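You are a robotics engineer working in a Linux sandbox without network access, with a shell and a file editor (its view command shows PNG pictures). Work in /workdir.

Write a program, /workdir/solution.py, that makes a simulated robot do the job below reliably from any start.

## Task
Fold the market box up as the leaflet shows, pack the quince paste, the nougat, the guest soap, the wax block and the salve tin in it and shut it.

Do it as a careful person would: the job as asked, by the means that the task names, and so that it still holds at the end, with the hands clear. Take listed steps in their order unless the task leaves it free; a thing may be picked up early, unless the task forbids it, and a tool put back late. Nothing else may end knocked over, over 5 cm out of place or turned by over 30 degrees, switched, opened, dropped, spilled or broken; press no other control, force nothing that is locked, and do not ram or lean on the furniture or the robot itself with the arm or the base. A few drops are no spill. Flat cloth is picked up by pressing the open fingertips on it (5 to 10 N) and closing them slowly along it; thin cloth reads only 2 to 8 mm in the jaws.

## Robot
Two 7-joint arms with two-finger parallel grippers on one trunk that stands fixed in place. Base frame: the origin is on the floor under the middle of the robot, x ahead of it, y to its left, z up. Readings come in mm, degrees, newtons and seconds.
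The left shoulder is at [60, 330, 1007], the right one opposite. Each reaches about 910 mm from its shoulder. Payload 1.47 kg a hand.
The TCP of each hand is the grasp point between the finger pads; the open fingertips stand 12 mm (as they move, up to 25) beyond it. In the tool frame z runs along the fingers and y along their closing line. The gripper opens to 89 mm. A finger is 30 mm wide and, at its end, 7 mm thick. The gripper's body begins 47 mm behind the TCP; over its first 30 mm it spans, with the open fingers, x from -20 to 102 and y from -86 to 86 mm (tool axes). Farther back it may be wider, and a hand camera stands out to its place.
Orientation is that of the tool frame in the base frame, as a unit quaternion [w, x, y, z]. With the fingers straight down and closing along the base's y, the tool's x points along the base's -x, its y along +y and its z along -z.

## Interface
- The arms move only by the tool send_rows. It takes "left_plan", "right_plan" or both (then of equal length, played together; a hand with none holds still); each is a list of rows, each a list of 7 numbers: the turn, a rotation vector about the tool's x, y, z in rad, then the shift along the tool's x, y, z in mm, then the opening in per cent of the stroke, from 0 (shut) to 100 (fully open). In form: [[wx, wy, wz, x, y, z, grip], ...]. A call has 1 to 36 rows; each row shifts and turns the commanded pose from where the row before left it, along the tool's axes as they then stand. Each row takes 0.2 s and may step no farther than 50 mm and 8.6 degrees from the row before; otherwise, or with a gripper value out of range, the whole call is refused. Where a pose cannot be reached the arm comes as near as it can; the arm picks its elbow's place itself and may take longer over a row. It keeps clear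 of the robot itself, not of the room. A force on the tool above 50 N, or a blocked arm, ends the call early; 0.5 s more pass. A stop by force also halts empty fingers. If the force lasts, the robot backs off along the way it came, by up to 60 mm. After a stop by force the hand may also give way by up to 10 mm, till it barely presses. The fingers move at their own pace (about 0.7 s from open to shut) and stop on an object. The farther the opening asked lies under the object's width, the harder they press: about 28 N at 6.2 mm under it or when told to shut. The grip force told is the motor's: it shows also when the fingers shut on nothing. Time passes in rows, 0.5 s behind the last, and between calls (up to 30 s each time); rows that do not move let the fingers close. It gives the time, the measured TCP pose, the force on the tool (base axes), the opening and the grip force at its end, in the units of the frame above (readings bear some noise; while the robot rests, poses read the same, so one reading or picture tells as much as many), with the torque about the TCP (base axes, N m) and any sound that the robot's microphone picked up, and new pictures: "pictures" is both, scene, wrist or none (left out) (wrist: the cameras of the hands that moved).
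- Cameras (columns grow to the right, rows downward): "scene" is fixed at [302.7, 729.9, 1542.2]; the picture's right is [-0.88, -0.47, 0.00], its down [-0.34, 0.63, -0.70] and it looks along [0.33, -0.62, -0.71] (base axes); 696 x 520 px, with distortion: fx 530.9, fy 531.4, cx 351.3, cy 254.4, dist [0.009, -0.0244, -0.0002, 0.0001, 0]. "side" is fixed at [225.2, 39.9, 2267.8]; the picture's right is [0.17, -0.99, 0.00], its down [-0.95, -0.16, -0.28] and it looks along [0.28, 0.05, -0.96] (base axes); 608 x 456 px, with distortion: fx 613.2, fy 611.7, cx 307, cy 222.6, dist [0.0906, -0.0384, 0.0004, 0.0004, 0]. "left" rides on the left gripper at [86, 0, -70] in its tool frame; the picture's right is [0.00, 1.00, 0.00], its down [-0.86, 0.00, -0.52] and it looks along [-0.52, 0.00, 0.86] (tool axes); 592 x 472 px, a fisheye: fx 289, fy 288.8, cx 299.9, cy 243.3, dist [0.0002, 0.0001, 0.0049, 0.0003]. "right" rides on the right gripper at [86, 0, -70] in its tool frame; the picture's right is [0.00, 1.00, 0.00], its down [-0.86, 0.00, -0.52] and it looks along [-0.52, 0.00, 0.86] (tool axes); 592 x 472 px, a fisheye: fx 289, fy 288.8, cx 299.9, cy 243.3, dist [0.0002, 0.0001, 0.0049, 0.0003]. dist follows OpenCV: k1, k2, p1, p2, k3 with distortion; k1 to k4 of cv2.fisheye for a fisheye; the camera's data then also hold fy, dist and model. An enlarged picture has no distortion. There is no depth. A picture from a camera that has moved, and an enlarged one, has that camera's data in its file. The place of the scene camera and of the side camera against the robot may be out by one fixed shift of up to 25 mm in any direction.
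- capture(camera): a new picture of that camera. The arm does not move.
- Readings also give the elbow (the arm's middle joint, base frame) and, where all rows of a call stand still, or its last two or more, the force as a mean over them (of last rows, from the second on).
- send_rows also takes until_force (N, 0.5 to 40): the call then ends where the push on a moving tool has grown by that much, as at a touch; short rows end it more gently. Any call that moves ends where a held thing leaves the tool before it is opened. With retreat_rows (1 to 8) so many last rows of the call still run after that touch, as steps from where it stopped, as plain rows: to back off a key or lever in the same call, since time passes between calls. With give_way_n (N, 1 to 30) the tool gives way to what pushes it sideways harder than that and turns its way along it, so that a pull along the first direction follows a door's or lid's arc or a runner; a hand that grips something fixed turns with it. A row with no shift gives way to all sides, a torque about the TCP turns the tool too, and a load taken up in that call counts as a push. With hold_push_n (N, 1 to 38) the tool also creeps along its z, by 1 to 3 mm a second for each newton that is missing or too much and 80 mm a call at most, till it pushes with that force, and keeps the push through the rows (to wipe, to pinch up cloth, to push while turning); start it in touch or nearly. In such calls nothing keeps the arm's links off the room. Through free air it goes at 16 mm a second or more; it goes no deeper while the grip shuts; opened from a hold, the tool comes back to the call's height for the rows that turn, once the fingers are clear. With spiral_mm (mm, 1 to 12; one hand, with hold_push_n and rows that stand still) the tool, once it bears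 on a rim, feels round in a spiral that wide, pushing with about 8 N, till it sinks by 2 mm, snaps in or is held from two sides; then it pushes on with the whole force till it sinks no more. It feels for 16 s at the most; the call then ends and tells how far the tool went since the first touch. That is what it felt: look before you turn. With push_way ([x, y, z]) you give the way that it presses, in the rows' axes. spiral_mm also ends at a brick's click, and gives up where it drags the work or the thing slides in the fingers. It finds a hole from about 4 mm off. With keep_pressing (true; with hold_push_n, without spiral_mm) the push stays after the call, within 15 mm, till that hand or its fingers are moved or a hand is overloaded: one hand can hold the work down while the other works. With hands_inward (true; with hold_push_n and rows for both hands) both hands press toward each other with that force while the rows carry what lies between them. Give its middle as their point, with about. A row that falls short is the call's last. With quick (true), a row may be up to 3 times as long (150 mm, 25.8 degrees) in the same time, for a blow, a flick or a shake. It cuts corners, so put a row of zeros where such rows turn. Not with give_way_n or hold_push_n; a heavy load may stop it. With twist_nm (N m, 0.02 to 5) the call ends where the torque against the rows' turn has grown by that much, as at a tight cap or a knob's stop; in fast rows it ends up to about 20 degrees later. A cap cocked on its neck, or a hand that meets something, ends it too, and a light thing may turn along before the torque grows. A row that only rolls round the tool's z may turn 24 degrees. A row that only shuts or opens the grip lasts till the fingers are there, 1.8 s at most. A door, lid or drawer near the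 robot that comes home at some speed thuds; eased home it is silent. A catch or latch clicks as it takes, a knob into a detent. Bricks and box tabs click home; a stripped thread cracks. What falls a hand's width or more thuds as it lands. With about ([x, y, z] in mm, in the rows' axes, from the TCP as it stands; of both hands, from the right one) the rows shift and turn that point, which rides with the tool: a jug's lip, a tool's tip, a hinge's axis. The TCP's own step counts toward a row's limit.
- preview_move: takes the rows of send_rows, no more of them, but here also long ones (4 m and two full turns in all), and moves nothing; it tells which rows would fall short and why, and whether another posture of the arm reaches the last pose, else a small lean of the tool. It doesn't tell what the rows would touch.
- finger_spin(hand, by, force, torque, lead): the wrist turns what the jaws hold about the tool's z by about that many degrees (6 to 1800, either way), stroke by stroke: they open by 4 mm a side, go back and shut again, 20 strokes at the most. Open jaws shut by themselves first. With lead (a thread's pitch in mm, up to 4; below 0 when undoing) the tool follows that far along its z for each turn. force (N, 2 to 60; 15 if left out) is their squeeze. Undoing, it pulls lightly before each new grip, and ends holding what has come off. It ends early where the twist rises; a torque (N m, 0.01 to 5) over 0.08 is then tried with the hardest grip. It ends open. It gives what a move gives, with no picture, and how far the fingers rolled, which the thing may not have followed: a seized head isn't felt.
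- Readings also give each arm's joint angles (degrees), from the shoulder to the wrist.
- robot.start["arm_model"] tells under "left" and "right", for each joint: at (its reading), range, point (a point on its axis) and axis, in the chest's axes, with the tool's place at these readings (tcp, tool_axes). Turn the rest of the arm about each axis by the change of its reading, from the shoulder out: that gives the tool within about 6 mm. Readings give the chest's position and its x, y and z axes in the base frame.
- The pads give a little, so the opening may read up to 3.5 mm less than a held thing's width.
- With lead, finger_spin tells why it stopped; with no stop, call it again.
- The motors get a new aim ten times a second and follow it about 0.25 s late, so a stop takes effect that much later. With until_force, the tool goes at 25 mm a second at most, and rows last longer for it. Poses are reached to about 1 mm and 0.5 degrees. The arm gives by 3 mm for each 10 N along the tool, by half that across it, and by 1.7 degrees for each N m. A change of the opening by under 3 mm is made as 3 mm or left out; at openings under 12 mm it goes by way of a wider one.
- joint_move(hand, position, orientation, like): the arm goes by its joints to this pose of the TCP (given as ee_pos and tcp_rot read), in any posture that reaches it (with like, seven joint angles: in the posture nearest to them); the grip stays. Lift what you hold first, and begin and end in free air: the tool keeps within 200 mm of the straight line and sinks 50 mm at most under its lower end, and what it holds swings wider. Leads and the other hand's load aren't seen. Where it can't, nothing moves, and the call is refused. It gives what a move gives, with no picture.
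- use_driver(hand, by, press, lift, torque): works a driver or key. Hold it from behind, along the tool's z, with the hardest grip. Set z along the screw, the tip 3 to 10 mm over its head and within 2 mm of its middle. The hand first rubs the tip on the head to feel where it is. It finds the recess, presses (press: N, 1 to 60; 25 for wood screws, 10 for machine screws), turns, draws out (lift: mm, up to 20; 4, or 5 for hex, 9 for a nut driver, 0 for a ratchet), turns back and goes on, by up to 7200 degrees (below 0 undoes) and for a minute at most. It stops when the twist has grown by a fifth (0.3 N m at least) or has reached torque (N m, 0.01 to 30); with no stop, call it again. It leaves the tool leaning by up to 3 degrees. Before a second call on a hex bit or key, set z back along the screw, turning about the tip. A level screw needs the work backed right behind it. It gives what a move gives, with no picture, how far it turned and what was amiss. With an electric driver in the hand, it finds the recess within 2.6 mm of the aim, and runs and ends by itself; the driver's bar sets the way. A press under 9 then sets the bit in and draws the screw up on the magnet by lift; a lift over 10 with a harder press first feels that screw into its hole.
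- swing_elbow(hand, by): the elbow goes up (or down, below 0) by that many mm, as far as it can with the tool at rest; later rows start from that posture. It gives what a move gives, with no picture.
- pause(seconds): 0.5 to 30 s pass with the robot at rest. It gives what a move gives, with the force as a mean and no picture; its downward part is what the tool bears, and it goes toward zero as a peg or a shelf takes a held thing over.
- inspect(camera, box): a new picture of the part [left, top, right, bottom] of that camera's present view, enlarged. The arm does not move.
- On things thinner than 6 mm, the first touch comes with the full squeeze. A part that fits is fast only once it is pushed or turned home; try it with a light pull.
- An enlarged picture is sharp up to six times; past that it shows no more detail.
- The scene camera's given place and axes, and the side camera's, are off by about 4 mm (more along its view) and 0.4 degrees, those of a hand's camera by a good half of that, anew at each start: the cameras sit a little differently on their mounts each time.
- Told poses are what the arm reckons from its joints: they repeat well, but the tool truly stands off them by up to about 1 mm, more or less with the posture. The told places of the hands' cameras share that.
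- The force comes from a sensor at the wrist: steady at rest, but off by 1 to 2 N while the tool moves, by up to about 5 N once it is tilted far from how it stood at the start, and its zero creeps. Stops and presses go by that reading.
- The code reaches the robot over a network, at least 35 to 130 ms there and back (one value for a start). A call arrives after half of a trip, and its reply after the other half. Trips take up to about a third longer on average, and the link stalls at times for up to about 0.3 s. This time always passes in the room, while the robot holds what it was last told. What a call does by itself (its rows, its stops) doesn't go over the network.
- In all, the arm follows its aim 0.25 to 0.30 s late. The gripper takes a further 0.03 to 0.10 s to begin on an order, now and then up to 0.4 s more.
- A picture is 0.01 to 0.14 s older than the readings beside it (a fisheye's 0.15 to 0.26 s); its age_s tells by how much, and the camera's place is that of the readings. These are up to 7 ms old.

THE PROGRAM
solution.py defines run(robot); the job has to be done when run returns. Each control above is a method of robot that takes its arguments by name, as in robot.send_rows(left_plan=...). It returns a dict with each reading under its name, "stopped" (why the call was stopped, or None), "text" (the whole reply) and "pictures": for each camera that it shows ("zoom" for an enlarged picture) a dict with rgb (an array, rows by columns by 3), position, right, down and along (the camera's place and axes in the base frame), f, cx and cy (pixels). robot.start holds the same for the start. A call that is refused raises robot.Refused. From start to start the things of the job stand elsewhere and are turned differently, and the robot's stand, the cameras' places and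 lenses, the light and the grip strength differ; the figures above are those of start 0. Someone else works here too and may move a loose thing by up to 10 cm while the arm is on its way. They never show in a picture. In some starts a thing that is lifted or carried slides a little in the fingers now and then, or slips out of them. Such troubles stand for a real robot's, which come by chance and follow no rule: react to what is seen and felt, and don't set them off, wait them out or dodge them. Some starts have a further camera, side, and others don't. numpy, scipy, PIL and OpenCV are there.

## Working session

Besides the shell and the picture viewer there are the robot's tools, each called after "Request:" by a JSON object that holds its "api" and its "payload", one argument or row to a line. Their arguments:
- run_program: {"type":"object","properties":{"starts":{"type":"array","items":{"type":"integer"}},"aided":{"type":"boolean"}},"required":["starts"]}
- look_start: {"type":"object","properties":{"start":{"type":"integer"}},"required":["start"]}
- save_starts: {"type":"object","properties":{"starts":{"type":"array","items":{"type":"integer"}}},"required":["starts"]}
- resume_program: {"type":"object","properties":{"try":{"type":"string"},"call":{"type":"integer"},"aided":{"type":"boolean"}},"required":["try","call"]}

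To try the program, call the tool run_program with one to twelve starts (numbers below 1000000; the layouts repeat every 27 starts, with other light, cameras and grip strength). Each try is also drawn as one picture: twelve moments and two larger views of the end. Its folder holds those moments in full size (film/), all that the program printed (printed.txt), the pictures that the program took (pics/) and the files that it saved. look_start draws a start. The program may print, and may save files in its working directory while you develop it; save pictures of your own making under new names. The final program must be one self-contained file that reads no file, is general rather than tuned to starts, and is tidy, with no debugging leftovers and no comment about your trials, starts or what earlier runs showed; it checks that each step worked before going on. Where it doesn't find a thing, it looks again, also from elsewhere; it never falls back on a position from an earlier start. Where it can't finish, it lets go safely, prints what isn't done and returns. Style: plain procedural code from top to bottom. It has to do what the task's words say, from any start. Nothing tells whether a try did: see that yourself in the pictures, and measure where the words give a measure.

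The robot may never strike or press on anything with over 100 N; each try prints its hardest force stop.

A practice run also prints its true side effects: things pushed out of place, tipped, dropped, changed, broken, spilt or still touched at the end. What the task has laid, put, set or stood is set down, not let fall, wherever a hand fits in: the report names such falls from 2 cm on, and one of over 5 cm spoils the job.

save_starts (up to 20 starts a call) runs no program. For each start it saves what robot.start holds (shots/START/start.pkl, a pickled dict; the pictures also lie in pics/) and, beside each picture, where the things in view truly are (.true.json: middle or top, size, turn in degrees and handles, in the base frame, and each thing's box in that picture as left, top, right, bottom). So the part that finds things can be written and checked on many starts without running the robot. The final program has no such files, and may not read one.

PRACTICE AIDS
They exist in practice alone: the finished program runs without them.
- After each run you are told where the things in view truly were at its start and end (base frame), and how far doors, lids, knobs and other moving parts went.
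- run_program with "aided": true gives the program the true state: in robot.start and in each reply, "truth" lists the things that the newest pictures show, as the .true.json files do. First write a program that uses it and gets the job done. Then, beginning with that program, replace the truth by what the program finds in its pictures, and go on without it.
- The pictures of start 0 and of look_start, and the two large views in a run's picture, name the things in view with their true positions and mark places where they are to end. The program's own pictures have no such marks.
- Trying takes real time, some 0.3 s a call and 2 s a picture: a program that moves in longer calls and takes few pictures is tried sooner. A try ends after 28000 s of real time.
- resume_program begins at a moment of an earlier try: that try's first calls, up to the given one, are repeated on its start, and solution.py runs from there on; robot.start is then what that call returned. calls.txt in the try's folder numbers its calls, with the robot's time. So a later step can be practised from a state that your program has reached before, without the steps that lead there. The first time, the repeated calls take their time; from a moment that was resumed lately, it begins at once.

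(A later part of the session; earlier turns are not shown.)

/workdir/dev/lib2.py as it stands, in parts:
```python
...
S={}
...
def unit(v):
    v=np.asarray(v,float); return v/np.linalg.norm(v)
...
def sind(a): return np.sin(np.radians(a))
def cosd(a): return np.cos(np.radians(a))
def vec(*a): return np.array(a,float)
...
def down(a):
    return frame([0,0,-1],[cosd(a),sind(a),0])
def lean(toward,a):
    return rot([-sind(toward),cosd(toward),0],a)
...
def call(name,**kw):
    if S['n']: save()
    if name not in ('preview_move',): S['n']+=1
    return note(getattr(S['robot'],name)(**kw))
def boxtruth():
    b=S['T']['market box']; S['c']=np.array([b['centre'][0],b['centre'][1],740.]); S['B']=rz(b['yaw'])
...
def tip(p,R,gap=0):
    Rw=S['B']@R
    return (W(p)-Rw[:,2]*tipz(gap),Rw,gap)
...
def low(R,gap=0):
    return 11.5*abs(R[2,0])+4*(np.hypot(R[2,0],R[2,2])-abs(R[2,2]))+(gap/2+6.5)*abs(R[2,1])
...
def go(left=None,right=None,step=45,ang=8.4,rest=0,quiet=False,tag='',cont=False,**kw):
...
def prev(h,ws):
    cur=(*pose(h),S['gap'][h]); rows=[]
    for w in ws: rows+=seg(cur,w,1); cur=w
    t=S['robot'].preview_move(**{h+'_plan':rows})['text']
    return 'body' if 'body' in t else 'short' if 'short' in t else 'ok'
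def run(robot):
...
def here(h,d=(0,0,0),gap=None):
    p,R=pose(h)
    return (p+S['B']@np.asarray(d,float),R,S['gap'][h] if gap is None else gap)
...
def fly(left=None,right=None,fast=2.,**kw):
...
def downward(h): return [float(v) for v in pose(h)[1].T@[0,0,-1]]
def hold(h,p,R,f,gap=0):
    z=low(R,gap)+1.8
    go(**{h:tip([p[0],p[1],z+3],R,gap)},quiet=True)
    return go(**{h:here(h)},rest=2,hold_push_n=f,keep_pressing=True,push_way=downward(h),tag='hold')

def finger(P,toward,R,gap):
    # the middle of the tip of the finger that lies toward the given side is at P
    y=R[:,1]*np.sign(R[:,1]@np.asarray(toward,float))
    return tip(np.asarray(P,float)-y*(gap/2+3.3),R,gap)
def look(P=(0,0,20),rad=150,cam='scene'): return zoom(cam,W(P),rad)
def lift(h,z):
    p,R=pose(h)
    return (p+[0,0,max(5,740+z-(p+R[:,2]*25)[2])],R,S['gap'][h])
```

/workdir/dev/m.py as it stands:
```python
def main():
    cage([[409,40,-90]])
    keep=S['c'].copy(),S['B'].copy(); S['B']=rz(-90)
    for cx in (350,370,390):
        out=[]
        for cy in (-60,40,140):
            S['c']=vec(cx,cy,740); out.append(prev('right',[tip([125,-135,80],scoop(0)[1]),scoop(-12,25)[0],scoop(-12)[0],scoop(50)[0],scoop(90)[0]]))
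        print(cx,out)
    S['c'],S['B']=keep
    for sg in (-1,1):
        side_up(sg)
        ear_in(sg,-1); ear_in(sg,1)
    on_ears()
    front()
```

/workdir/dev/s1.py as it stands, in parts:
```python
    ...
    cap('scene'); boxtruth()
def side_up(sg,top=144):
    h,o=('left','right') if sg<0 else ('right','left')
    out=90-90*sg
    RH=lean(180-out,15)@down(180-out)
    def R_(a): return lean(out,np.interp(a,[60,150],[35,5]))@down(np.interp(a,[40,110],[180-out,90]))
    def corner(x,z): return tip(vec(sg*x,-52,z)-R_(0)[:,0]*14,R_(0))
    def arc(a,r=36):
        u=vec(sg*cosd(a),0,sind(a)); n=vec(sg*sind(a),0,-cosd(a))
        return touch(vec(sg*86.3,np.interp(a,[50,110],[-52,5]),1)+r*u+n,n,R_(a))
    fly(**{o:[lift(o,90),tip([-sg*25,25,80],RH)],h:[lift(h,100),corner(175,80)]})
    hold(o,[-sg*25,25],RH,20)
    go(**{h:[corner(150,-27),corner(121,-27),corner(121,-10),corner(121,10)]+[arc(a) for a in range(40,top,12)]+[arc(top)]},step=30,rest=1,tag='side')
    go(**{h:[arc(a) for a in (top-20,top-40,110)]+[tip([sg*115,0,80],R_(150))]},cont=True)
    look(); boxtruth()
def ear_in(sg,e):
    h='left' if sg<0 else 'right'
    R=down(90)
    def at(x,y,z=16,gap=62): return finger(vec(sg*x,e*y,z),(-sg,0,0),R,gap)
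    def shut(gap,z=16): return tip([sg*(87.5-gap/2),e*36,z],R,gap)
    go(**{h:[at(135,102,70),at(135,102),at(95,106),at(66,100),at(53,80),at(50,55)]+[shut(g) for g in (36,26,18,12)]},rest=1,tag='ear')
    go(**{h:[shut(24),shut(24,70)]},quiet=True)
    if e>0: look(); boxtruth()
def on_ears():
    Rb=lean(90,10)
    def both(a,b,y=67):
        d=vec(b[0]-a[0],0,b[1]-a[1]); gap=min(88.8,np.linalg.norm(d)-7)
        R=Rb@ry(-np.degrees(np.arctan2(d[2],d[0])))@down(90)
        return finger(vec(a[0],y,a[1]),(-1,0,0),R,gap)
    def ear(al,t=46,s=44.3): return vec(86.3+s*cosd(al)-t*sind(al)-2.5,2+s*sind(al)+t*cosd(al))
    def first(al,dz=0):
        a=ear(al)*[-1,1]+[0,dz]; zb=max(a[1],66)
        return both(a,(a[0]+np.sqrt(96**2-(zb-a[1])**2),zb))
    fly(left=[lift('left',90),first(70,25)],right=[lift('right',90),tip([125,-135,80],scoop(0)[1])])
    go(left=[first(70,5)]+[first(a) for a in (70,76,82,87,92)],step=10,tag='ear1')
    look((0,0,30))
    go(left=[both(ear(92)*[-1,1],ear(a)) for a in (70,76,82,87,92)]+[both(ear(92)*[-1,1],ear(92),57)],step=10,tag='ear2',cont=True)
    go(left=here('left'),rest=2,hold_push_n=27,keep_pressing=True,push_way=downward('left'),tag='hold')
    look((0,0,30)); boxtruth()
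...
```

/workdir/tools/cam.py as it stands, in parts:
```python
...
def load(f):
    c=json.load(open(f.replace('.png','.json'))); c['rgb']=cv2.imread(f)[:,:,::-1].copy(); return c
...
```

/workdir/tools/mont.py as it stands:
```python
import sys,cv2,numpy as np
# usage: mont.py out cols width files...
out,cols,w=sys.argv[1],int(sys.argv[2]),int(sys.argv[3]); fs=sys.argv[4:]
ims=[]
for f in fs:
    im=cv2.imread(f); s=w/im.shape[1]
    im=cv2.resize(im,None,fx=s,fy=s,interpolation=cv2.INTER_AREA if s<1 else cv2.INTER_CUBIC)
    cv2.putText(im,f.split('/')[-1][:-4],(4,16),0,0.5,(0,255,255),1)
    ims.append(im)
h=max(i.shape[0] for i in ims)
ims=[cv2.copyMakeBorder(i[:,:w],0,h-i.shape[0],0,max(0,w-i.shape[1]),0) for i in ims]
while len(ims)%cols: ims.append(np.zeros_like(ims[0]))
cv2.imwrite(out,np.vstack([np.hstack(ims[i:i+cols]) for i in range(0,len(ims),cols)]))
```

View /workdir/start0/pics/000_scene.png

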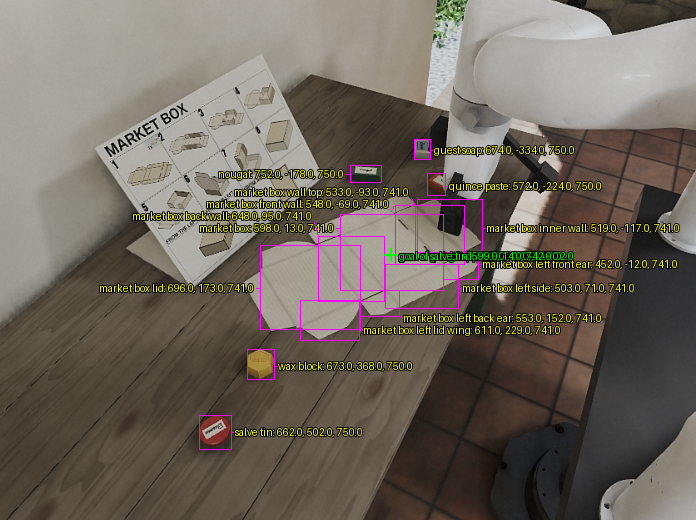

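```bash
cd /workdir; cat runs/021_start0/calls.txt | head -34 | cut -c1-110; cat > /tmp/edges.py <<'E'
import json,glob
for s in range(27):
    T={}
    for f in glob.glob(f'/workdir/shots/{s}/pics/*.true.json'):
        d=json.load(open(f))
        for t in (d if isinstance(d,list) else d.get('things',d.get('truth',[]))): T[t['name']]=t
    if s==0: print(list(T)); print(T['market box'])
E
python3 /tmp/edges.py; cat tools/cam.py
```

```text
1 3.4 s send_rows
2 5.1 s send_rows
3 6.5 s send_rows
4 8.0 s send_rows
5 12.2 s send_rows
6 13.5 s send_rows
7 13.6 s capture
8 13.7 s preview_move
9 13.7 s preview_move
10 13.8 s preview_move
11 13.9 s preview_move
12 13.9 s preview_move
13 14.0 s preview_move
14 14.1 s preview_move
15 14.1 s preview_move
16 14.2 s preview_move
17 16.4 s send_rows
18 17.4 s send_rows
19 18.6 s send_rows
20 23.9 s send_rows
21 25.8 s send_rows
22 25.9 s inspect
23 29.3 s send_rows
24 30.5 s send_rows
25 34.1 s send_rows
26 35.3 s send_rows
27 35.4 s inspect
28 39.5 s send_rows
29 40.5 s send_rows
30 41.7 s send_rows
31 47.1 s send_rows
32 49.0 s send_rows
33 49.1 s inspect
34 52.5 s send_rows
['market box', 'quince paste', 'market box inside', 'nougat', 'guest soap', 'wax block', 'salve tin', 'market box left side', 'market box left back ear', 'market box left front ear', 'market box left lid wing', 'market box back wall', 'market box front wall', 'market box lid', 'market box wall top', 'market box inner wall']
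{'name': 'market box', 'centre': [598.0, 13.0, 741.0], 'size': [172.0, 141.0, 2.0], 'yaw': -31.0, 'tilt': 0, 'foot_top_z': [740.0, 742.0], 'box': [157, 190, 276, 312]}
import json,cv2,numpy as np
def load(f):
    c=json.load(open(f.replace('.png','.json'))); c['rgb']=cv2.imread(f)[:,:,::-1].copy(); return c
def project(c,P):
    P=np.asarray(P,float)-np.array(c['position'])
    x,y,z=P@np.array(c['right']),P@np.array(c['down']),P@np.array(c['along'])
    m=c.get('model'); k=c.get('dist')
    if m=='fisheye':
        r=np.hypot(x,y)+1e-9; t=np.arctan2(r,z); td=t*(1+k[0]*t**2+k[1]*t**4+k[2]*t**6+k[3]*t**8); u,v=x/r*td,y/r*td
    else:
        u,v=x/z,y/z
        if m=='radial':
            r2=u*u+v*v; s=1+k[0]*r2+k[1]*r2**2+k[4]*r2**3
            u,v=u*s+2*k[2]*u*v+k[3]*(r2+2*u*u),v*s+k[2]*(r2+2*v*v)+2*k[3]*u*v
    return np.stack([c['cx']+c['f']*u,c['cy']+c.get('fy',c['f'])*v],-1)
def rectify(c,o,ex,ey,xr,yr,s):
    X,Y=np.meshgrid(np.arange(xr[0],xr[1],1/s),np.arange(yr[1],yr[0],-1/s))
    P=np.array(o)+X[...,None]*np.array(ex)+Y[...,None]*np.array(ey)
    uv=project(c,P).astype(np.float32)
    return cv2.remap(c['rgb'],uv[...,0],uv[...,1],cv2.INTER_CUBIC)
```

```bash
cd /workdir; python3 - <<'E'
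import re
s=open('dev/lib2.py').read()
s=s.replace("    if name not in ('preview_move',): S['n']+=1\n","    S['n']+=1\n")
s=s.replace("    t=S['robot'].preview_move(**{h+'_plan':rows})['text']\n","    S['n']+=1; t=S['robot'].preview_move(**{h+'_plan':rows})['text']\n")
s=s.replace("FROM=''\n","FROM='021_'\n")
open('dev/lib2.py','w').write(s)
s=open('dev/s1.py').read()
s=s[:s.index('def on_ears')]
s=s.replace("def side_up(sg,top=144):","def side_up(sg,top=144,flat=0):")
s=s.replace("""    go(**{h:[arc(a) for a in (top-20""","""    if flat:
        go(**{h:tip([sg*46,5,22],down(90))},cont=True)
        go(**{h:tip([sg*46,5,-8],down(90))},step=5,until_force=flat,tag='flat')
        look()
        go(**{h:tip([sg*48,5,22],down(90))})
    go(**{h:[arc(a) for a in (top-20""")
s+='''
def brace(y=30,f=25):
    R=lean(90,10)@down(90); gap=75
    def at(x,z): return finger(vec(x-3.3,y,z+low(R)+1.8),(-1,0,0),R,gap)
    fly(left=[lift('left',90),at(-118,80)],right=[lift('right',100),tip([150,-120,90],scoop(0)[1])])
    go(left=[at(-118,20),at(-100,12),at(-86.6,4)],step=25,tag='brace')
    go(left=here('left'),rest=2,hold_push_n=f,keep_pressing=True,push_way=downward('left'),tag='hold')
    look((0,0,30))
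def scoop(a,dx=0):
    k=np.clip((a-50)/38,0,1); l=28*(1-k); r=np.interp(a,[15,60],[42,64])
    R=lean(-90,15*k)@lean(0,l)@down(0)
    gap=44*np.clip((a-40)/40,0,1)
    E=vec(84+dx,-70.7-r*cosd(a),0.9+r*sind(a))
    P=E+(1-k)*(R[:,2]*20+R[:,0]*15.5+[0,-5,0])+k*vec(-39,-6,22)
    return finger(P,(0,1,0),R,gap),R
def roll(b):
    l=np.interp(b,[0,60,100,160],[15,25,25,0]); R=lean(-90,l)@down(0); t=min(b,90)
    P=vec(45,-70.7+5.7*sind(t)+38*sind(b)-cosd(b)-3.3*cosd(b),51.3+5.7*cosd(t)+38*cosd(b)+sind(b))
    gap=min(44,(P[1]-3.3+72)/cosd(l)) if b>80 else 44
    return finger(P,(0,1,0),R,max(gap,8))
def front():
    up=lambda a,dx=0: scoop(a,dx)[0]
    go(right=[up(-15,25),up(-15),up(0),up(15),up(30)],step=30,tag='up')
    look((0,-40,30))
    go(right=[up(a) for a in range(40,91,10)],step=30,tag='up',cont=True)
    look((0,-40,30))
    for a,b in ((0,45),(45,90),(90,135),(135,165)):
        go(right=[roll(x) for x in np.arange(a+7.5,b+1,7.5)],step=30,tag='roll %d'%b,cont=True)
        look((0,-40,30))
    R=down(0)
    go(right=tip([45,-67.8,14],R,12),cont=True)
    go(right=tip([45,-67.8,14],R,0),rest=2,cont=True,tag='squeeze')
    look((0,-40,30))
    go(right=[tip([45,-67.8,14],R,30),tip([45,-67.8,90],R,30)],cont=True)
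    look((0,-40,30))
'''
open('dev/s1.py','w').write(s)
open('dev/m.py','w').write('''def main():
    boxtruth()
    side_up(-1); ear_in(-1,-1); ear_in(-1,1)
    side_up(1,flat=38); ear_in(1,-1); ear_in(1,1)
    brace(); boxtruth()
    front()
''')
E
cat dev/lib2.py dev/s1.py dev/m.py > solution.py
```

```text
(no output)
```

Request:
{"api": "resume_program", "payload": {
  "try": "021_start0",
  "call": 7,
  "aided": true
}}

```text
start 0: the program ran to its end; ended at 48 s after 18 calls; force stops 1, the hardest at 56 N; side effects: market box is still touched; market box right side is still touched; picture: runs/022_start0/film.png
truly, at the start (base frame, mm): market box middle [598.0, 13.0, 741.0], turned -31.0 degrees; quince paste middle [572.0, -224.0, 750.0], turned 167.0 degrees; market box inside top [599.0, 14.0, 742.0], turned -31.0 degrees; nougat middle [752.0, -178.0, 750.0], turned -158.0 degrees; guest soap middle [674.0, -334.0, 750.0], turned 112.0 degrees; wax block middle [673.0, 368.0, 750.0], turned 31.0 degrees; salve tin middle [662.0, 502.0, 750.0], turned 63.0 degrees; market box left side middle [503.0, 71.0, 741.0], turned to -0.0 degrees (shut 90.0, open 0.0); market box left back ear middle [553.0, 152.0, 741.0], turned to 0.0 degrees (shut 90.0, open 0.0); market box left front ear middle [452.0, -12.0, 741.0], turned to -0.0 degrees (shut 90.0, open 0.0); market box left lid wing middle [611.0, 229.0, 741.0], turned to 0.0 degrees (shut 90.0, open 0.0); market box back wall middle [648.0, 95.0, 741.0], turned to -0.0 degrees (shut 90.0, open 0.0); market box front wall middle [548.0, -69.0, 741.0], turned to -0.0 degrees (shut 90.0, open 0.0); market box lid middle [696.0, 173.0, 741.0], turned to 0.0 degrees (shut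 90.0, open 0.0); market box wall top middle [533.0, -93.0, 741.0], turned to -0.0 degrees (shut 90.0, open 0.0); market box inner wall middle [519.0, -117.0, 741.0], turned to -0.0 degrees (shut 90.0, open 0.0)
truly, at the end (base frame, mm): market box middle [428.0, 45.0, 741.0], turned -88.0 degrees; quince paste middle [572.0, -224.0, 750.0], turned 167.0 degrees; market box inside top [430.0, 45.0, 742.0], turned -88.0 degrees; nougat middle [752.0, -178.0, 750.0], turned -158.0 degrees; guest soap middle [674.0, -334.0, 750.0], turned 112.0 degrees; wax block middle [673.0, 368.0, 750.0], turned 31.0 degrees; salve tin middle [662.0, 502.0, 750.0], turned 63.0 degrees; market box right side middle [430.0, -17.0, 749.0], turned to 161.0 degrees (shut 90.0, open 0.0); market box left back ear middle [495.0, 116.0, 774.0], turned to 87.8 degrees (shut 90.0, open 0.0); market box left side middle [425.0, 140.0, 765.0], turned to 70.9 degrees (shut 90.0, open 0.0); market box right back ear middle [505.0, -24.0, 775.0], turned to -76.6 degrees (shut 90.0, open 0.0); market box back wall middle [524.0, 48.0, 741.0], turned to -0.0 degrees (shut 90.0, open 0.0); market box right front ear middle [356.0, -29.0, 776.0], turned to -76.3 degrees (shut 90.0, open 0.0); market box left front ear middle [358.0, 110.0, 774.0], turned to 89.5 degrees (shut 90.0, open 0.0); market box front wall middle [332.0, 42.0, 740.0], turned to -1.6 degrees (shut 90.0, open 0.0); market box wall top middle [304.0, 41.0, 740.0], turned to -0.2 degrees (shut 90.0, open 0.0)
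truly, parts that move: market box left side turns from 90 (shut) to 0 (open) degrees: -0 at the start, -0 to 138.9 on the way, 70.9 at the end; market box left back ear turns from 90 (shut) to 0 (open) degrees: 0 at the start, -5.4 to 169.2 on the way, 87.8 at the end; market box left front ear turns from 90 (shut) to 0 (open) degrees: -0 at the start, -5.4 to 172 on the way, 89.5 at the end; market box left lid wing turns from 90 (shut) to 0 (open) degrees: 0 at the start, 0 to 0 on the way, 0 at the end; market box back wall turns from 90 (shut) to 0 (open) degrees: -0 at the start, -0.1 to 0.1 on the way, -0 at the end; market box front wall turns from 90 (shut) to 0 (open) degrees: -0 at the start, -1.8 to -0 on the way, -1.6 at the end; market box lid turns from 90 (shut) to 0 (open) degrees: 0 at the start, 0 to 0.1 on the way, 0.1 at the end; market box wall top turns from 90 (shut) to 0 (open) degrees: -0 at the start, -0.2 to -0 on the way, -0.2 at the end
resumed at 7 -0.1
#8 15s  L [-185.3,-51.9,71.1] F[0.5,-0.7,-0.3] g0.0 R [24.5,25.9,80.7] F[-0.2,0.8,-0.1] g0.0 
#10 17s hold R [24.0,25.7,5.5] F[5.0,-6.4,21.1] g0.0 err[-0.6,0.5,-2.9] 
#11 23s side L [-65.2,6.1,24.9] F[-4.1,-0.9,3.7] g0.0 err[-1.0,1.2,2.7] 
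#12 24s  L [-115.4,0.6,80.1] F[0.2,0.1,-0.1] g0.0 
    box [424.0, 42.0, 741.0] -89.0 tilt 0 ls=70 lbe=-1 lfe=-1 fw=-1
#14 28s ear L [-81.3,-37.0,16.0] F[-2.5,-1.4,0.8] g9.9 
#16 33s ear L [-81.8,35.9,14.9] F[-1.7,0.6,0.3] g11.5 
    box [424.0, 41.0, 741.0] -88.0 tilt 0 ls=71 lbe=89 lfe=90 fw=-2
#19 38s  L [-25.4,25.9,79.9] F[0.3,-0.4,0.1] g0.0 R [187.6,-55.1,61.0] F[0.1,-0.0,0.0] g0.0 err[1.2,-3.1,-11.0] 
#21 40s hold L [-24.6,26.1,4.7] F[-3.4,-6.6,21.4] g0.0 err[1.1,1.1,-3.2] 
#22 45s side R [64.9,5.8,24.3] F[5.4,-0.9,3.8] g0.0 err[0.6,0.7,2.1] 
#23 46s  R [54.4,7.2,24.1] F[14.1,-0.8,5.7] g0.0 err[8.1,2.3,2.1] 
#24 48s flat R [45.6,9.5,15.6] F[3.9,-2.5,6.5] g0.0 STOP
    >> stops so far: 1, the hardest at 56 N | stopped in row 7 (right hand): the force on the tool passed its limit at 56 N (the readings are from after the stop); the commanded pose is now the measured one
HALT
    box [428.0, 45.0, 741.0] -88.0 tilt 0 ls=71 lbe=88 lfe=90 fw=-2 rfe=-76 rs=161 rbe=-77
wall 131 sim 48
```

```bash
cd /workdir; sed -n 34,48p runs/021_start0/calls.txt; grep -n "^#2[6-9]\|^#30" runs/021_start0/printed.txt | cut -c1-150; cat > dev/m.py <<'E'
def main():
    boxtruth()
    brace(); boxtruth()
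    front()
E
cat dev/lib2.py dev/s1.py dev/m.py > solution.py
```

```text
34 52.5 s send_rows
35 54.5 s send_rows
36 58.1 s send_rows
37 59.4 s send_rows
38 59.5 s inspect
39 61.7 s send_rows
40 63.5 s send_rows
41 63.6 s inspect
42 65.4 s send_rows
43 66.6 s send_rows
44 66.6 s inspect
45 68.8 s send_rows
46 68.9 s inspect
47 71.2 s send_rows
48 71.2 s inspect
25:#27 58s ear R [81.2,35.9,16.9] F[2.0,0.6,0.1] g12.0 
27:#30 62s  L [-9.7,64.2,73.6] F[-0.4,0.4,0.2] g88.8 err[-1.7,-2.7,-10.8] R [124.9,-135.9,79.7] F[0.4,-0.1,-0.2] g0.0 
```

Request:
{"api": "resume_program", "payload": {
  "try": "021_start0",
  "call": 38,
  "aided": true
}}

```text
start 0: the program ran to its end; ended at 82 s after 21 calls; force stops 0; side effects: box table is still touched; market box is still touched; market box left side is still touched; picture: runs/023_start0/film.png
truly, at the start (base frame, mm): market box middle [598.0, 13.0, 741.0], turned -31.0 degrees; quince paste middle [572.0, -224.0, 750.0], turned 167.0 degrees; market box inside top [599.0, 14.0, 742.0], turned -31.0 degrees; nougat middle [752.0, -178.0, 750.0], turned -158.0 degrees; guest soap middle [674.0, -334.0, 750.0], turned 112.0 degrees; wax block middle [673.0, 368.0, 750.0], turned 31.0 degrees; salve tin middle [662.0, 502.0, 750.0], turned 63.0 degrees; market box left side middle [503.0, 71.0, 741.0], turned to -0.0 degrees (shut 90.0, open 0.0); market box left back ear middle [553.0, 152.0, 741.0], turned to 0.0 degrees (shut 90.0, open 0.0); market box left front ear middle [452.0, -12.0, 741.0], turned to -0.0 degrees (shut 90.0, open 0.0); market box left lid wing middle [611.0, 229.0, 741.0], turned to 0.0 degrees (shut 90.0, open 0.0); market box back wall middle [648.0, 95.0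, 741.0], turned to -0.0 degrees (shut 90.0, open 0.0); market box front wall middle [548.0, -69.0, 741.0], turned to -0.0 degrees (shut 90.0, open 0.0); market box lid middle [696.0, 173.0, 741.0], turned to 0.0 degrees (shut 90.0, open 0.0); market box wall top middle [533.0, -93.0, 741.0], turned to -0.0 degrees (shut 90.0, open 0.0); market box inner wall middle [519.0, -117.0, 741.0], turned to -0.0 degrees (shut 90.0, open 0.0)
truly, at the end (base frame, mm): market box middle [431.0, 32.0, 741.0], turned -89.0 degrees; quince paste middle [572.0, -224.0, 750.0], turned 167.0 degrees; market box inside top [432.0, 32.0, 742.0], turned -89.0 degrees; nougat middle [752.0, -178.0, 750.0], turned -158.0 degrees; guest soap middle [674.0, -334.0, 750.0], turned 112.0 degrees; wax block middle [673.0, 368.0, 750.0], turned 31.0 degrees; salve tin middle [662.0, 502.0, 750.0], turned 63.0 degrees; market box left back ear middle [498.0, 96.0, 771.0], turned to 88.1 degrees (shut 90.0, open 0.0); market box left side middle [429.0, 122.0, 766.0], turned to 80.2 degrees (shut 90.0, open 0.0); market box right front ear middle [364.0, -37.0, 775.0], turned to 88.4 degrees (shut 90.0, open 0.0); market box back wall middle [527.0, 33.0, 741.0], turned to 0.0 degrees (shut 90.0, open 0.0); market box left front ear middle [362.0, 92.0, 771.0], turned to 89.2 degrees (shut 90.0, open 0.0); market box right side middle [433.0, -63.0, 765.0], turned to 69.9 degrees (shut 90.0, open 0.0); market box front wall middle [335.0, 30.0, 741.0], turned to -0.5 degrees (shut 90.0, open 0.0); market box right back ear middle [501.0, -36.0, 774.0], turned to 87.8 degrees (shut 90.0, open 0.0); market box wall top middle [307.0, 29.0, 741.0], turned to -0.2 degrees (shut 90.0, open 0.0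)
truly, parts that move: market box left side turns from 90 (shut) to 0 (open) degrees: -0 at the start, -0 to 139.3 on the way, 80.2 at the end; market box left back ear turns from 90 (shut) to 0 (open) degrees: 0 at the start, -6.1 to 170.2 on the way, 88.1 at the end; market box left front ear turns from 90 (shut) to 0 (open) degrees: -0 at the start, -6.1 to 171.8 on the way, 89.2 at the end; market box left lid wing turns from 90 (shut) to 0 (open) degrees: 0 at the start, 0 to 0 on the way, 0 at the end; market box back wall turns from 90 (shut) to 0 (open) degrees: -0 at the start, -0.1 to 0.2 on the way, 0 at the end; market box front wall turns from 90 (shut) to 0 (open) degrees: -0 at the start, -1.8 to -0 on the way, -0.5 at the end; market box lid turns from 90 (shut) to 0 (open) degrees: 0 at the start, 0 to 0.1 on the way, 0.1 at the end; market box wall top turns from 90 (shut) to 0 (open) degrees: -0 at the start, -0.2 to -0 on the way, -0.2 at the end
resumed at 29 -0.1
#30 62s  L [-81.7,27.6,73.0] F[-0.4,0.7,0.3] g74.8 err[-1.2,-2.2,-10.9] R [149.4,-120.2,89.2] F[0.3,-0.3,-0.3] g0.0 
#31 63s brace L [-48.6,29.1,7.8] F[-0.5,0.5,0.2] g74.8 
#32 65s hold L [-45.7,30.1,2.2] F[-1.1,-7.8,21.5] g77.5 err[2.9,0.8,-6.4] 
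    box [430.0, 23.0, 741.0] -87.0 tilt 0 ls=74 lbe=88 lfe=89 fw=-1 rfe=88 rs=71 rbe=88
#34 68s up R [88.1,-122.3,0.9] F[0.5,-0.0,-0.2] g0.0 
    box [430.0, 31.0, 741.0] -90.0 tilt 0 ls=78 lbe=88 lfe=89 rfe=88 rs=71
#36 70s up R [44.9,-101.1,80.9] F[0.4,0.1,0.1] g44.4 
    box [430.0, 31.0, 741.0] -89.0 tilt 0 ls=80 lbe=88 lfe=89 rfe=88 rbe=88
#38 72s roll 45 R [44.6,-66.7,73.6] F[0.2,-0.2,0.5] g44.4 
    box [430.0, 31.0, 741.0] -89.0 tilt 0 ls=80 lbe=88 lfe=89 rfe=88 rs=71 rbe=88
#40 73s roll 90 R [44.8,-50.1,41.3] F[0.1,-0.0,0.2] g44.4 
    box [430.0, 31.0, 741.0] -89.0 tilt 0 ls=80 lbe=88 lfe=89 rfe=90 rs=71
#42 75s roll 135 R [44.0,-55.2,22.4] F[0.5,-0.0,0.3] g34.5 
    box [430.0, 31.0, 741.0] -89.0 tilt 0 ls=80 lbe=88 lfe=89 rfe=88 rs=70
#44 77s roll 165 R [44.5,-63.5,15.5] F[0.5,-0.1,0.0] g17.9 
    box [430.0, 31.0, 741.0] -89.0 tilt 0 ls=80 lbe=88 lfe=89 rfe=89 rs=70
#46 78s  R [44.6,-68.3,13.7] F[0.2,0.1,0.0] g12.0 
#47 80s squeeze R [44.7,-68.7,14.5] F[1.2,-1.2,-0.1] g2.3 
    box [431.0, 32.0, 741.0] -89.0 tilt 0 ls=80 lbe=88 lfe=89 rfe=88 rs=70
#49 81s  R [45.2,-68.1,90.7] F[0.5,0.1,0.1] g29.9 
    box [431.0, 32.0, 741.0] -89.0 tilt 0 ls=80 lbe=88 lfe=89 rfe=88 rs=70 rbe=88
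wall 92 sim 81
```

```bash
cd /workdir; python3 - <<'E'
s=open('dev/s1.py').read()
s=s[:s.index('def brace')]
s=s.replace("""    fly(**{o:[lift(o,90),tip([-sg*25,25,80],RH)],h:[lift(h,100),corner(175,80)]})
    hold(o,[-sg*25,25],RH,20)
""","""    if sg<0:
        fly(**{o:[lift(o,90),tip([-sg*25,25,80],RH)],h:[lift(h,100),corner(175,80)]})
        hold(o,[-sg*25,25],RH,20)
    else:
        fly(**{h:[lift(h,100),corner(175,80)]})
""")
s+='''
def brace(y=25,f=30):
    R=down(90); gap=45
    def at(x,z): return finger(vec(x-3.3,y,z+1.8),(-1,0,0),R,gap)
    go(left=[at(-112,72),at(-112,30),at(-98,22),at(-87,4)],step=25,tag='brace')
    go(left=here('left'),rest=3,hold_push_n=f,keep_pressing=True,push_way=downward('left'),tag='hold')
    look((0,0,30))
def scoop(a,dx=0):
    k=np.clip((a-45)/43,0,1); l=45*(1-k); r=np.interp(a,[15,60],[52,64])
    R=lean(-90,15*k)@lean(0,l)@down(0)
    gap=44*np.clip((a-50)/30,0,1)
    E=vec(84+dx,-70.7-r*cosd(a),0.9+r*sind(a))
    P=E+(1-k)*(R[:,2]*22+R[:,0]*15.5+[0,-5,0])+k*vec(-39,-6,22)
    return finger(P,(0,1,0),R,gap),R
def roll(b):
    l=np.interp(b,[0,60,100,160],[15,25,25,0]); R=lean(-90,l)@down(0); t=min(b,90)
    P=vec(45,-70.7+5.7*sind(t)+38*sind(b)-cosd(b)-3.3*cosd(b),51.3+5.7*cosd(t)+38*cosd(b)+sind(b))
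    gap=min(44,(P[1]-3.3+72)/cosd(l)) if b>80 else 44
    return finger(P,(0,1,0),R,max(gap,8))
def front():
    up=lambda a,dx=0: scoop(a,dx)[0]
    fly(right=[lift('right',100),tip([150,-125,70],scoop(0)[1])])
    go(right=[up(-8,45),up(-8),up(0),up(15),up(30)],step=30,tag='up')
    look((0,-40,30))
    go(right=[up(a) for a in range(40,91,10)],step=30,tag='up',cont=True)
    look((0,-40,30))
    for a,b in ((0,45),(45,90),(90,135),(135,165)):
        go(right=[roll(x) for x in np.arange(a+7.5,b+1,7.5)],step=30,tag='roll %d'%b,cont=True)
        look((0,-40,30))
    R=down(0)
    go(right=tip([45,-67.8,14],R,12),cont=True)
    go(right=tip([45,-67.8,14],R,0),rest=2,cont=True,tag='squeeze')
    look((0,-40,30))
    go(right=[tip([45,-67.8,14],R,30),tip([45,-67.8,90],R,30)],cont=True)
    look((0,-40,30))
'''
open('dev/s1.py','w').write(s)
open('dev/m.py','w').write('''def main():
    boxtruth()
    brace()
    side_up(1); ear_in(1,-1); ear_in(1,1)
    front()
''')
E
cat dev/lib2.py dev/s1.py dev/m.py > solution.py
```

```text
(no output)
```

Request:
{"api": "resume_program", "payload": {
  "try": "021_start0",
  "call": 27,
  "aided": true
}}

```text
start 0: the program ran to its end; ended at 76 s after 23 calls; force stops 1, the hardest at 52 N; side effects: market box is still touched; market box front is still touched; market box left side is still touched; market box inner is still touched; picture: runs/024_start0/film.png
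truly, at the start (base frame, mm): market box middle [598.0, 13.0, 741.0], turned -31.0 degrees; quince paste middle [572.0, -224.0, 750.0], turned 167.0 degrees; market box inside top [599.0, 14.0, 742.0], turned -31.0 degrees; nougat middle [752.0, -178.0, 750.0], turned -158.0 degrees; guest soap middle [674.0, -334.0, 750.0], turned 112.0 degrees; wax block middle [673.0, 368.0, 750.0], turned 31.0 degrees; salve tin middle [662.0, 502.0, 750.0], turned 63.0 degrees; market box left side middle [503.0, 71.0, 741.0], turned to -0.0 degrees (shut 90.0, open 0.0); market box left back ear middle [553.0, 152.0, 741.0], turned to 0.0 degrees (shut 90.0, open 0.0); market box left front ear middle [452.0, -12.0, 741.0], turned to -0.0 degrees (shut 90.0, open 0.0); market box left lid wing middle [611.0, 229.0, 741.0], turned to 0.0 degrees (shut 90.0, open 0.0); market box back wall middle [648.0, 95.0, 741.0], turned to -0.0 degrees (shut 90.0, open 0.0); market box front wall middle [548.0, -69.0, 741.0], turned to -0.0 degrees (shut 90.0, open 0.0); market box lid middle [696.0, 173.0, 741.0], turned to 0.0 degrees (shut 90.0, open 0.0); market box wall top middle [533.0, -93.0, 741.0], turned to -0.0 degrees (shut 90.0, open 0.0); market box inner wall middle [519.0, -117.0, 741.0], turned to -0.0 degrees (shut 90.0, open 0.0)
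truly, at the end (base frame, mm): market box middle [437.0, 49.0, 741.0], turned -87.0 degrees; quince paste middle [572.0, -224.0, 750.0], turned 167.0 degrees; market box inside top [439.0, 49.0, 743.0], turned -87.0 degrees; nougat middle [752.0, -178.0, 750.0], turned -158.0 degrees; guest soap middle [674.0, -334.0, 750.0], turned 112.0 degrees; wax block middle [673.0, 368.0, 750.0], turned 31.0 degrees; salve tin middle [662.0, 502.0, 750.0], turned 63.0 degrees; market box right front ear middle [378.0, -19.0, 773.0], turned to 101.0 degrees (shut 90.0, open 0.0); market box left side middle [433.0, 135.0, 767.0], turned to 91.0 degrees (shut 90.0, open 0.0); market box left back ear middle [503.0, 111.0, 767.0], turned to 88.1 degrees (shut 90.0, open 0.0); market box right side middle [442.0, -44.0, 766.0], turned to 74.6 degrees (shut 90.0, open 0.0); market box wall top middle [362.0, 45.0, 792.0], turned to 64.2 degrees (shut 90.0, open 0.0); market box front wall middle [363.0, 45.0, 766.0], turned to 82.3 degrees (shut 90.0, open 0.0); market box inner wall middle [387.0, 46.0, 805.0], turned to 7.1 degrees (shut 90.0, open 0.0); market box left front ear middle [367.0, 102.0, 765.0], turned to 89.6 degrees (shut 90.0, open 0.0); market box back wall middle [533.0, 54.0, 742.0], turned to -0.9 degrees (shut 90.0, open 0.0)
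truly, parts that move: market box left side turns from 90 (shut) to 0 (open) degrees: -0 at the start, -0 to 139.3 on the way, 91 at the end; market box left back ear turns from 90 (shut) to 0 (open) degrees: 0 at the start, -6.1 to 170.2 on the way, 88.1 at the end; market box left front ear turns from 90 (shut) to 0 (open) degrees: -0 at the start, -6.1 to 171.8 on the way, 89.6 at the end; market box left lid wing turns from 90 (shut) to 0 (open) degrees: 0 at the start, 0 to 0 on the way, 0 at the end; market box back wall turns from 90 (shut) to 0 (open) degrees: -0 at the start, -1.4 to 4.2 on the way, -0.9 at the end; market box front wall turns from 90 (shut) to 0 (open) degrees: -0 at the start, -1.8 to 90.6 on the way, 82.3 at the end; market box lid turns from 90 (shut) to 0 (open) degrees: 0 at the start, 0 to 0.1 on the way, 0.1 at the end; market box wall top turns from 90 (shut) to 0 (open) degrees: -0 at the start, -0.2 to 64.2 on the way, 64.2 at the end
resumed at 18 -0.1
#19 37s brace L [-65.0,25.3,4.6] F[-2.2,0.2,0.9] g45.3 
#20 39s hold L [-63.2,26.7,-0.2] F[-8.8,-10.6,30.7] g48.8 err[1.5,1.2,-5.4] 
    box [425.0, 42.0, 741.0] -89.0 tilt 0 ls=89 lbe=88 lfe=90 fw=-1
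#22 43s  R [187.8,-53.8,60.9] F[0.3,-0.1,-0.2] g0.0 err[1.3,-1.6,-11.1] 
#23 49s side R [65.5,5.7,24.5] F[5.1,-1.4,3.3] g0.0 err[1.3,0.7,2.3] 
#24 51s  R [114.9,-0.3,80.3] F[0.2,0.4,-0.2] g0.0 
    box [427.0, 40.0, 741.0] -89.0 tilt 0 ls=89 lbe=88 lfe=90 fw=-1 rs=71
#26 55s ear R [81.4,-35.1,15.7] F[1.7,1.1,-0.7] g12.4 
#28 60s ear R [82.4,35.2,15.5] F[2.0,0.2,-0.5] g11.3 STOP
    >> stopped in row 15 (right hand): the held thing left the tool; the commanded pose is now the measured one
    box [428.0, 40.0, 741.0] -89.0 tilt 0 ls=89 lbe=88 lfe=90 fw=-2 rfe=90 rs=71 rbe=92
#31 63s  R [149.2,-124.5,70.8] F[0.4,-0.0,-0.5] g0.0 
#32 66s up R [80.9,-128.9,0.0] F[2.3,0.2,-3.0] g0.0 err[1.5,-1.2,-2.3] 
    box [428.0, 40.0, 741.0] -89.0 tilt 0 ls=89 lbe=88 lfe=90 fw=24 rfe=90 rs=71
#34 69s up R [48.0,-102.2,82.3] F[12.1,-5.4,9.5] g45.5 err[3.1,-1.3,1.7] 
    box [416.0, 45.0, 762.0] -98.0 tilt 14 ls=92 lbe=88 lfe=90 bw=2 fw=91 wt=14 iw=11 rfe=94 rs=71
#36 72s roll 45 R [51.4,-67.0,74.3] F[17.4,-6.4,13.2] g48.8 err[6.4,-0.3,0.4] 
    box [422.0, 45.0, 766.0] -94.0 tilt 17 ls=92 lbe=88 lfe=90 bw=4 fw=90 wt=41 iw=11 rfe=104 rs=71
#38 75s roll 90 R [64.6,-51.2,43.3] F[35.9,-11.3,22.5] g56.4 err[19.8,-0.2,-0.0] 
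    box [431.0, 45.0, 760.0] -89.0 tilt 13 ls=92 lbe=88 lfe=90 bw=-1 fw=89 wt=62 iw=11 rfe=113 rs=76
#40 76s roll 135 R [75.8,-49.2,23.2] F[5.1,-1.0,2.8] g43.9 STOP
    >> stops so far: 1, the hardest at 52 N | stopped in row 6 (right hand): the force on the tool passed its limit at 52 N (the readings are from after the stop); the commanded pose is now the measured one
HALT
    box [437.0, 49.0, 741.0] -87.0 tilt 1 ls=91 lbe=88 lfe=90 bw=-1 fw=83 wt=64 iw=7 rfe=101 rs=75
wall 189 sim 76
```

```bash
cd /workdir; ls runs/024_start0/pics | head -30; python3 tools/mont.py view/a.png 3 520 $(ls runs/024_start0/pics/*zoom*.png | tail -6)
```

```text
036_zoom.json
036_zoom.png
039_zoom.json
039_zoom.png
045_zoom.json
045_zoom.png
052_zoom.json
052_zoom.png
056_zoom.json
056_zoom.png
058_zoom.json
058_zoom.png
061_zoom.json
061_zoom.png
063_zoom.json
063_zoom.png
065_zoom.json
065_zoom.png
```

View /workdir/view/a.png

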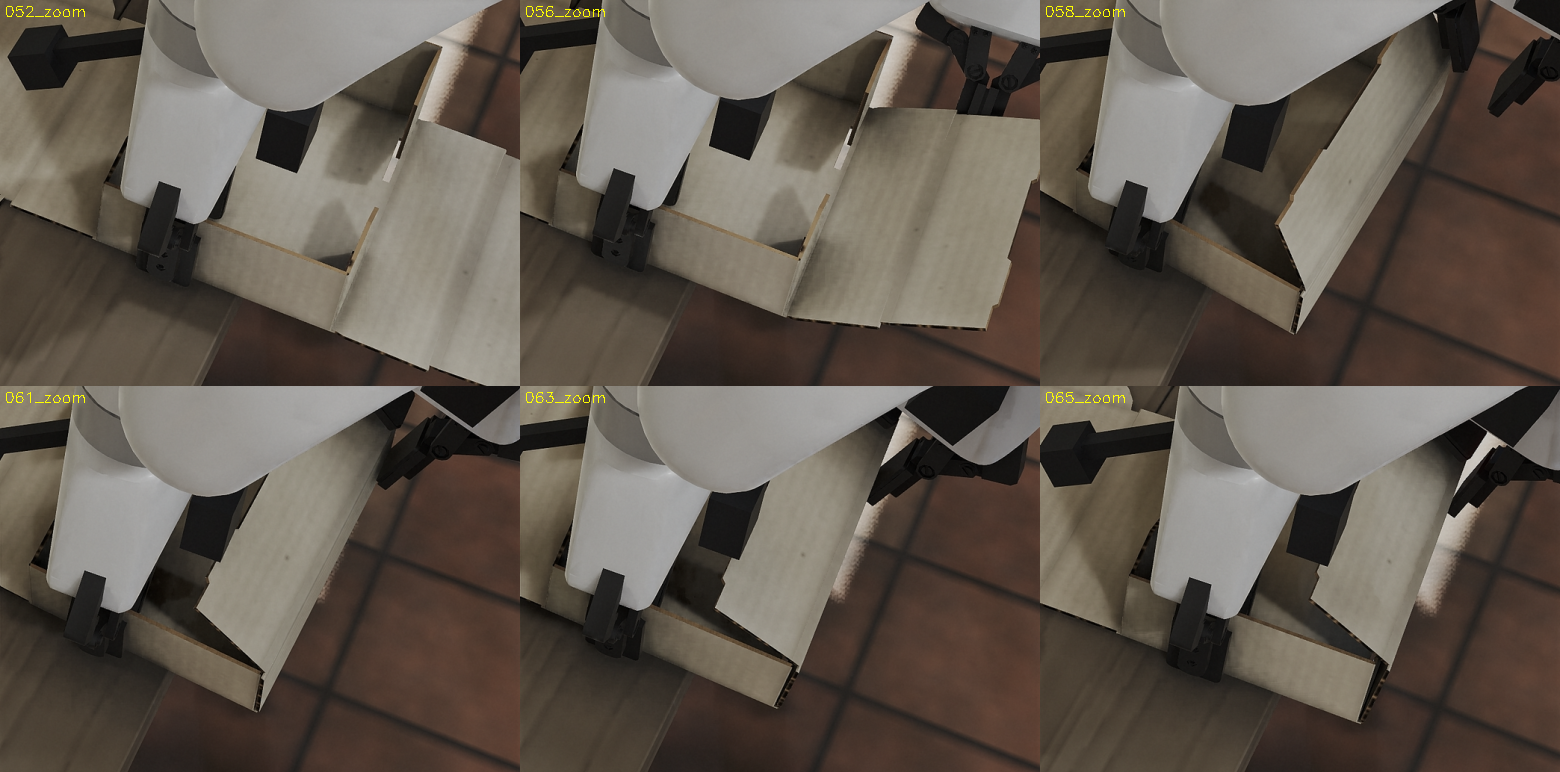

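```bash
cd /workdir; python3 - <<'E'
s=open('dev/s1.py').read()
a=s.index('def scoop'); b=s.index('def roll')
s=s[:a]+'''def scoop(a,dx=0):
    r=np.interp(a,[10,75],[50,92]); R=lean(-90,np.interp(a,[40,88],[0,12]))@lean(0,45)@down(0)
    u=vec(0,-cosd(a),sind(a)); n=unit(np.cross(R[:,2],u)); d=abs(R.T@n)
    E=vec(83+dx,-70.7,0.9)+r*u
    return tip(E+22*R[:,2]-n*(1+max(15.5*d[0]+6.5*d[1],8*d[0]+13.5*d[1])),R),R
'''+s[b:]
s=s.replace("go(right=[up(a) for a in range(40,91,10)],step=30,tag='up',cont=True)","go(right=[up(a) for a in (40,50,60,70,80,87)]+[roll(-4)],step=30,tag='up',cont=True)")
open('dev/s1.py','w').write(s)
open('dev/m.py','w').write('''def main():
    boxtruth()
    front()
''')
s=open('dev/lib2.py').read()
s=s.replace("FROM='021_'","FROM='024_'")
open('dev/lib2.py','w').write(s)
E
cat dev/lib2.py dev/s1.py dev/m.py > solution.py; sed -n 36,42p runs/024_start0/calls.txt
```

```text
36 55.9 s send_rows
37 59.8 s send_rows
38 61.0 s send_rows
39 61.0 s inspect
40 63.2 s send_rows
41 65.6 s send_rows
42 65.7 s inspect
```

Request:
{"api": "resume_program", "payload": {
  "try": "024_start0",
  "call": 39,
  "aided": true
}}

```text
start 0: the program ran to its end; ended at 86 s after 18 calls; force stops 0; side effects: market box is still touched; market box inner is still touched; market box left side is still touched; picture: runs/025_start0/film.png
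truly, at the start (base frame, mm): market box middle [598.0, 13.0, 741.0], turned -31.0 degrees; quince paste middle [572.0, -224.0, 750.0], turned 167.0 degrees; market box inside top [599.0, 14.0, 742.0], turned -31.0 degrees; nougat middle [752.0, -178.0, 750.0], turned -158.0 degrees; guest soap middle [674.0, -334.0, 750.0], turned 112.0 degrees; wax block middle [673.0, 368.0, 750.0], turned 31.0 degrees; salve tin middle [662.0, 502.0, 750.0], turned 63.0 degrees; market box left side middle [503.0, 71.0, 741.0], turned to -0.0 degrees (shut 90.0, open 0.0); market box left back ear middle [553.0, 152.0, 741.0], turned to 0.0 degrees (shut 90.0, open 0.0); market box left front ear middle [452.0, -12.0, 741.0], turned to -0.0 degrees (shut 90.0, open 0.0); market box left lid wing middle [611.0, 229.0, 741.0], turned to 0.0 degrees (shut 90.0, open 0.0); market box back wall middle [648.0, 95.0, 741.0], turned to -0.0 degrees (shut 90.0, open 0.0); market box front wall middle [548.0, -69.0, 741.0], turned to -0.0 degrees (shut 90.0, open 0.0); market box lid middle [696.0, 173.0, 741.0], turned to 0.0 degrees (shut 90.0, open 0.0); market box wall top middle [533.0, -93.0, 741.0], turned to -0.0 degrees (shut 90.0, open 0.0); market box inner wall middle [519.0, -117.0, 741.0], turned to -0.0 degrees (shut 90.0, open 0.0)
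truly, at the end (base frame, mm): market box middle [428.0, 39.0, 741.0], turned -89.0 degrees; quince paste middle [572.0, -224.0, 750.0], turned 167.0 degrees; market box inside top [429.0, 39.0, 742.0], turned -89.0 degrees; nougat middle [752.0, -178.0, 750.0], turned -158.0 degrees; guest soap middle [674.0, -334.0, 750.0], turned 112.0 degrees; wax block middle [673.0, 368.0, 750.0], turned 31.0 degrees; salve tin middle [662.0, 502.0, 750.0], turned 63.0 degrees; market box left side middle [427.0, 126.0, 767.0], turned to 89.5 degrees (shut 90.0, open 0.0); market box left back ear middle [496.0, 99.0, 767.0], turned to 88.2 degrees (shut 90.0, open 0.0); market box inner wall middle [361.0, 38.0, 808.0], turned to 3.3 degrees (shut 90.0, open 0.0); market box right front ear middle [361.0, -28.0, 774.0], turned to 90.4 degrees (shut 90.0, open 0.0); market box wall top middle [340.0, 38.0, 790.0], turned to 67.7 degrees (shut 90.0, open 0.0); market box front wall middle [348.0, 38.0, 765.0], turned to 68.1 degrees (shut 90.0, open 0.0); market box left front ear middle [359.0, 96.0, 767.0], turned to 89.4 degrees (shut 90.0, open 0.0); market box back wall middle [524.0, 40.0, 741.0], turned to 0.0 degrees (shut 90.0, open 0.0); market box right side middle [429.0, -55.0, 765.0], turned to 71.1 degrees (shut 90.0, open 0.0)
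truly, parts that move: market box left side turns from 90 (shut) to 0 (open) degrees: -0 at the start, -0 to 89.7 on the way, 89.5 at the end; market box left back ear turns from 90 (shut) to 0 (open) degrees: 0 at the start, 0 to 89.8 on the way, 88.2 at the end; market box left front ear turns from 90 (shut) to 0 (open) degrees: -0 at the start, -0 to 99.4 on the way, 89.4 at the end; market box left lid wing turns from 90 (shut) to 0 (open) degrees: 0 at the start, 0 to 0 on the way, 0 at the end; market box back wall turns from 90 (shut) to 0 (open) degrees: -0 at the start, -1.2 to 0.1 on the way, 0 at the end; market box front wall turns from 90 (shut) to 0 (open) degrees: -0 at the start, -1.8 to 90.8 on the way, 68.1 at the end; market box lid turns from 90 (shut) to 0 (open) degrees: 0 at the start, 0 to 0 on the way, 0 at the end; market box wall top turns from 90 (shut) to 0 (open) degrees: -0 at the start, -0.2 to 94.1 on the way, 67.7 at the end
resumed at 30 0.0
#31 63s  R [149.2,-124.8,70.1] F[0.3,-0.0,-0.5] g0.0 
#32 66s up R [81.1,-133.4,3.0] F[2.5,0.7,-2.5] g0.0 err[1.9,-1.3,-2.1] 
    box [427.0, 40.0, 741.0] -90.0 tilt 0 ls=89 lbe=88 lfe=90 fw=24 wt=1 rfe=90 rs=71
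#34 69s up R [44.8,-102.9,87.2] F[0.7,-0.6,0.0] g44.4 
    box [427.0, 39.0, 741.0] -89.0 tilt 0 ls=89 lbe=88 lfe=90 fw=87 wt=4 iw=4 rfe=90 rbe=90
#36 71s roll 45 R [44.5,-68.0,72.7] F[-0.5,-1.7,2.6] g44.4 
    box [427.0, 39.0, 741.0] -89.0 tilt 0 ls=89 lbe=88 lfe=91 fw=91 wt=29 iw=14 rfe=100 rs=71
#38 73s roll 90 R [45.2,-51.0,41.6] F[0.6,-1.4,5.5] g45.3 
    box [427.0, 39.0, 741.0] -89.0 tilt 0 ls=89 lbe=88 lfe=99 fw=91 wt=80 iw=12 rfe=125 rs=90
#40 76s roll 135 R [44.3,-46.4,35.8] F[5.8,8.4,27.5] g58.4 err[-0.6,9.0,10.9] 
    box [427.0, 39.0, 741.0] -90.0 tilt 1 ls=89 lbe=88 lfe=91 bw=-1 fw=90 wt=81 iw=15 rfe=125 rs=92
#42 77s roll 165 R [44.4,-64.0,17.7] F[0.9,-1.8,10.2] g33.6 err[-0.6,-0.7,2.3] 
    box [427.0, 39.0, 741.0] -90.0 tilt 0 ls=89 lbe=88 lfe=90 fw=89 wt=88 iw=5 rfe=113 rs=90
#44 78s  R [44.3,-67.6,16.6] F[0.9,-1.4,10.2] g33.6 err[-0.7,0.2,2.2] 
#45 84s squeeze R [44.5,-67.9,16.4] F[1.1,-1.5,9.8] g33.6 err[-0.5,0.0,2.7] 
    box [428.0, 39.0, 741.0] -89.0 tilt 0 ls=90 lbe=88 lfe=89 fw=85 wt=94 iw=6 rfe=107 rs=91
#47 86s  R [45.2,-68.8,70.3] F[-0.2,-0.4,0.2] g31.3 STOP
    >> stopped in row 3 (right hand): the held thing left the tool; the commanded pose is now the measured one
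    box [428.0, 39.0, 741.0] -89.0 tilt 0 ls=90 lbe=88 lfe=89 fw=68 wt=67 iw=3 rfe=90 rs=71
wall 133 sim 86
```

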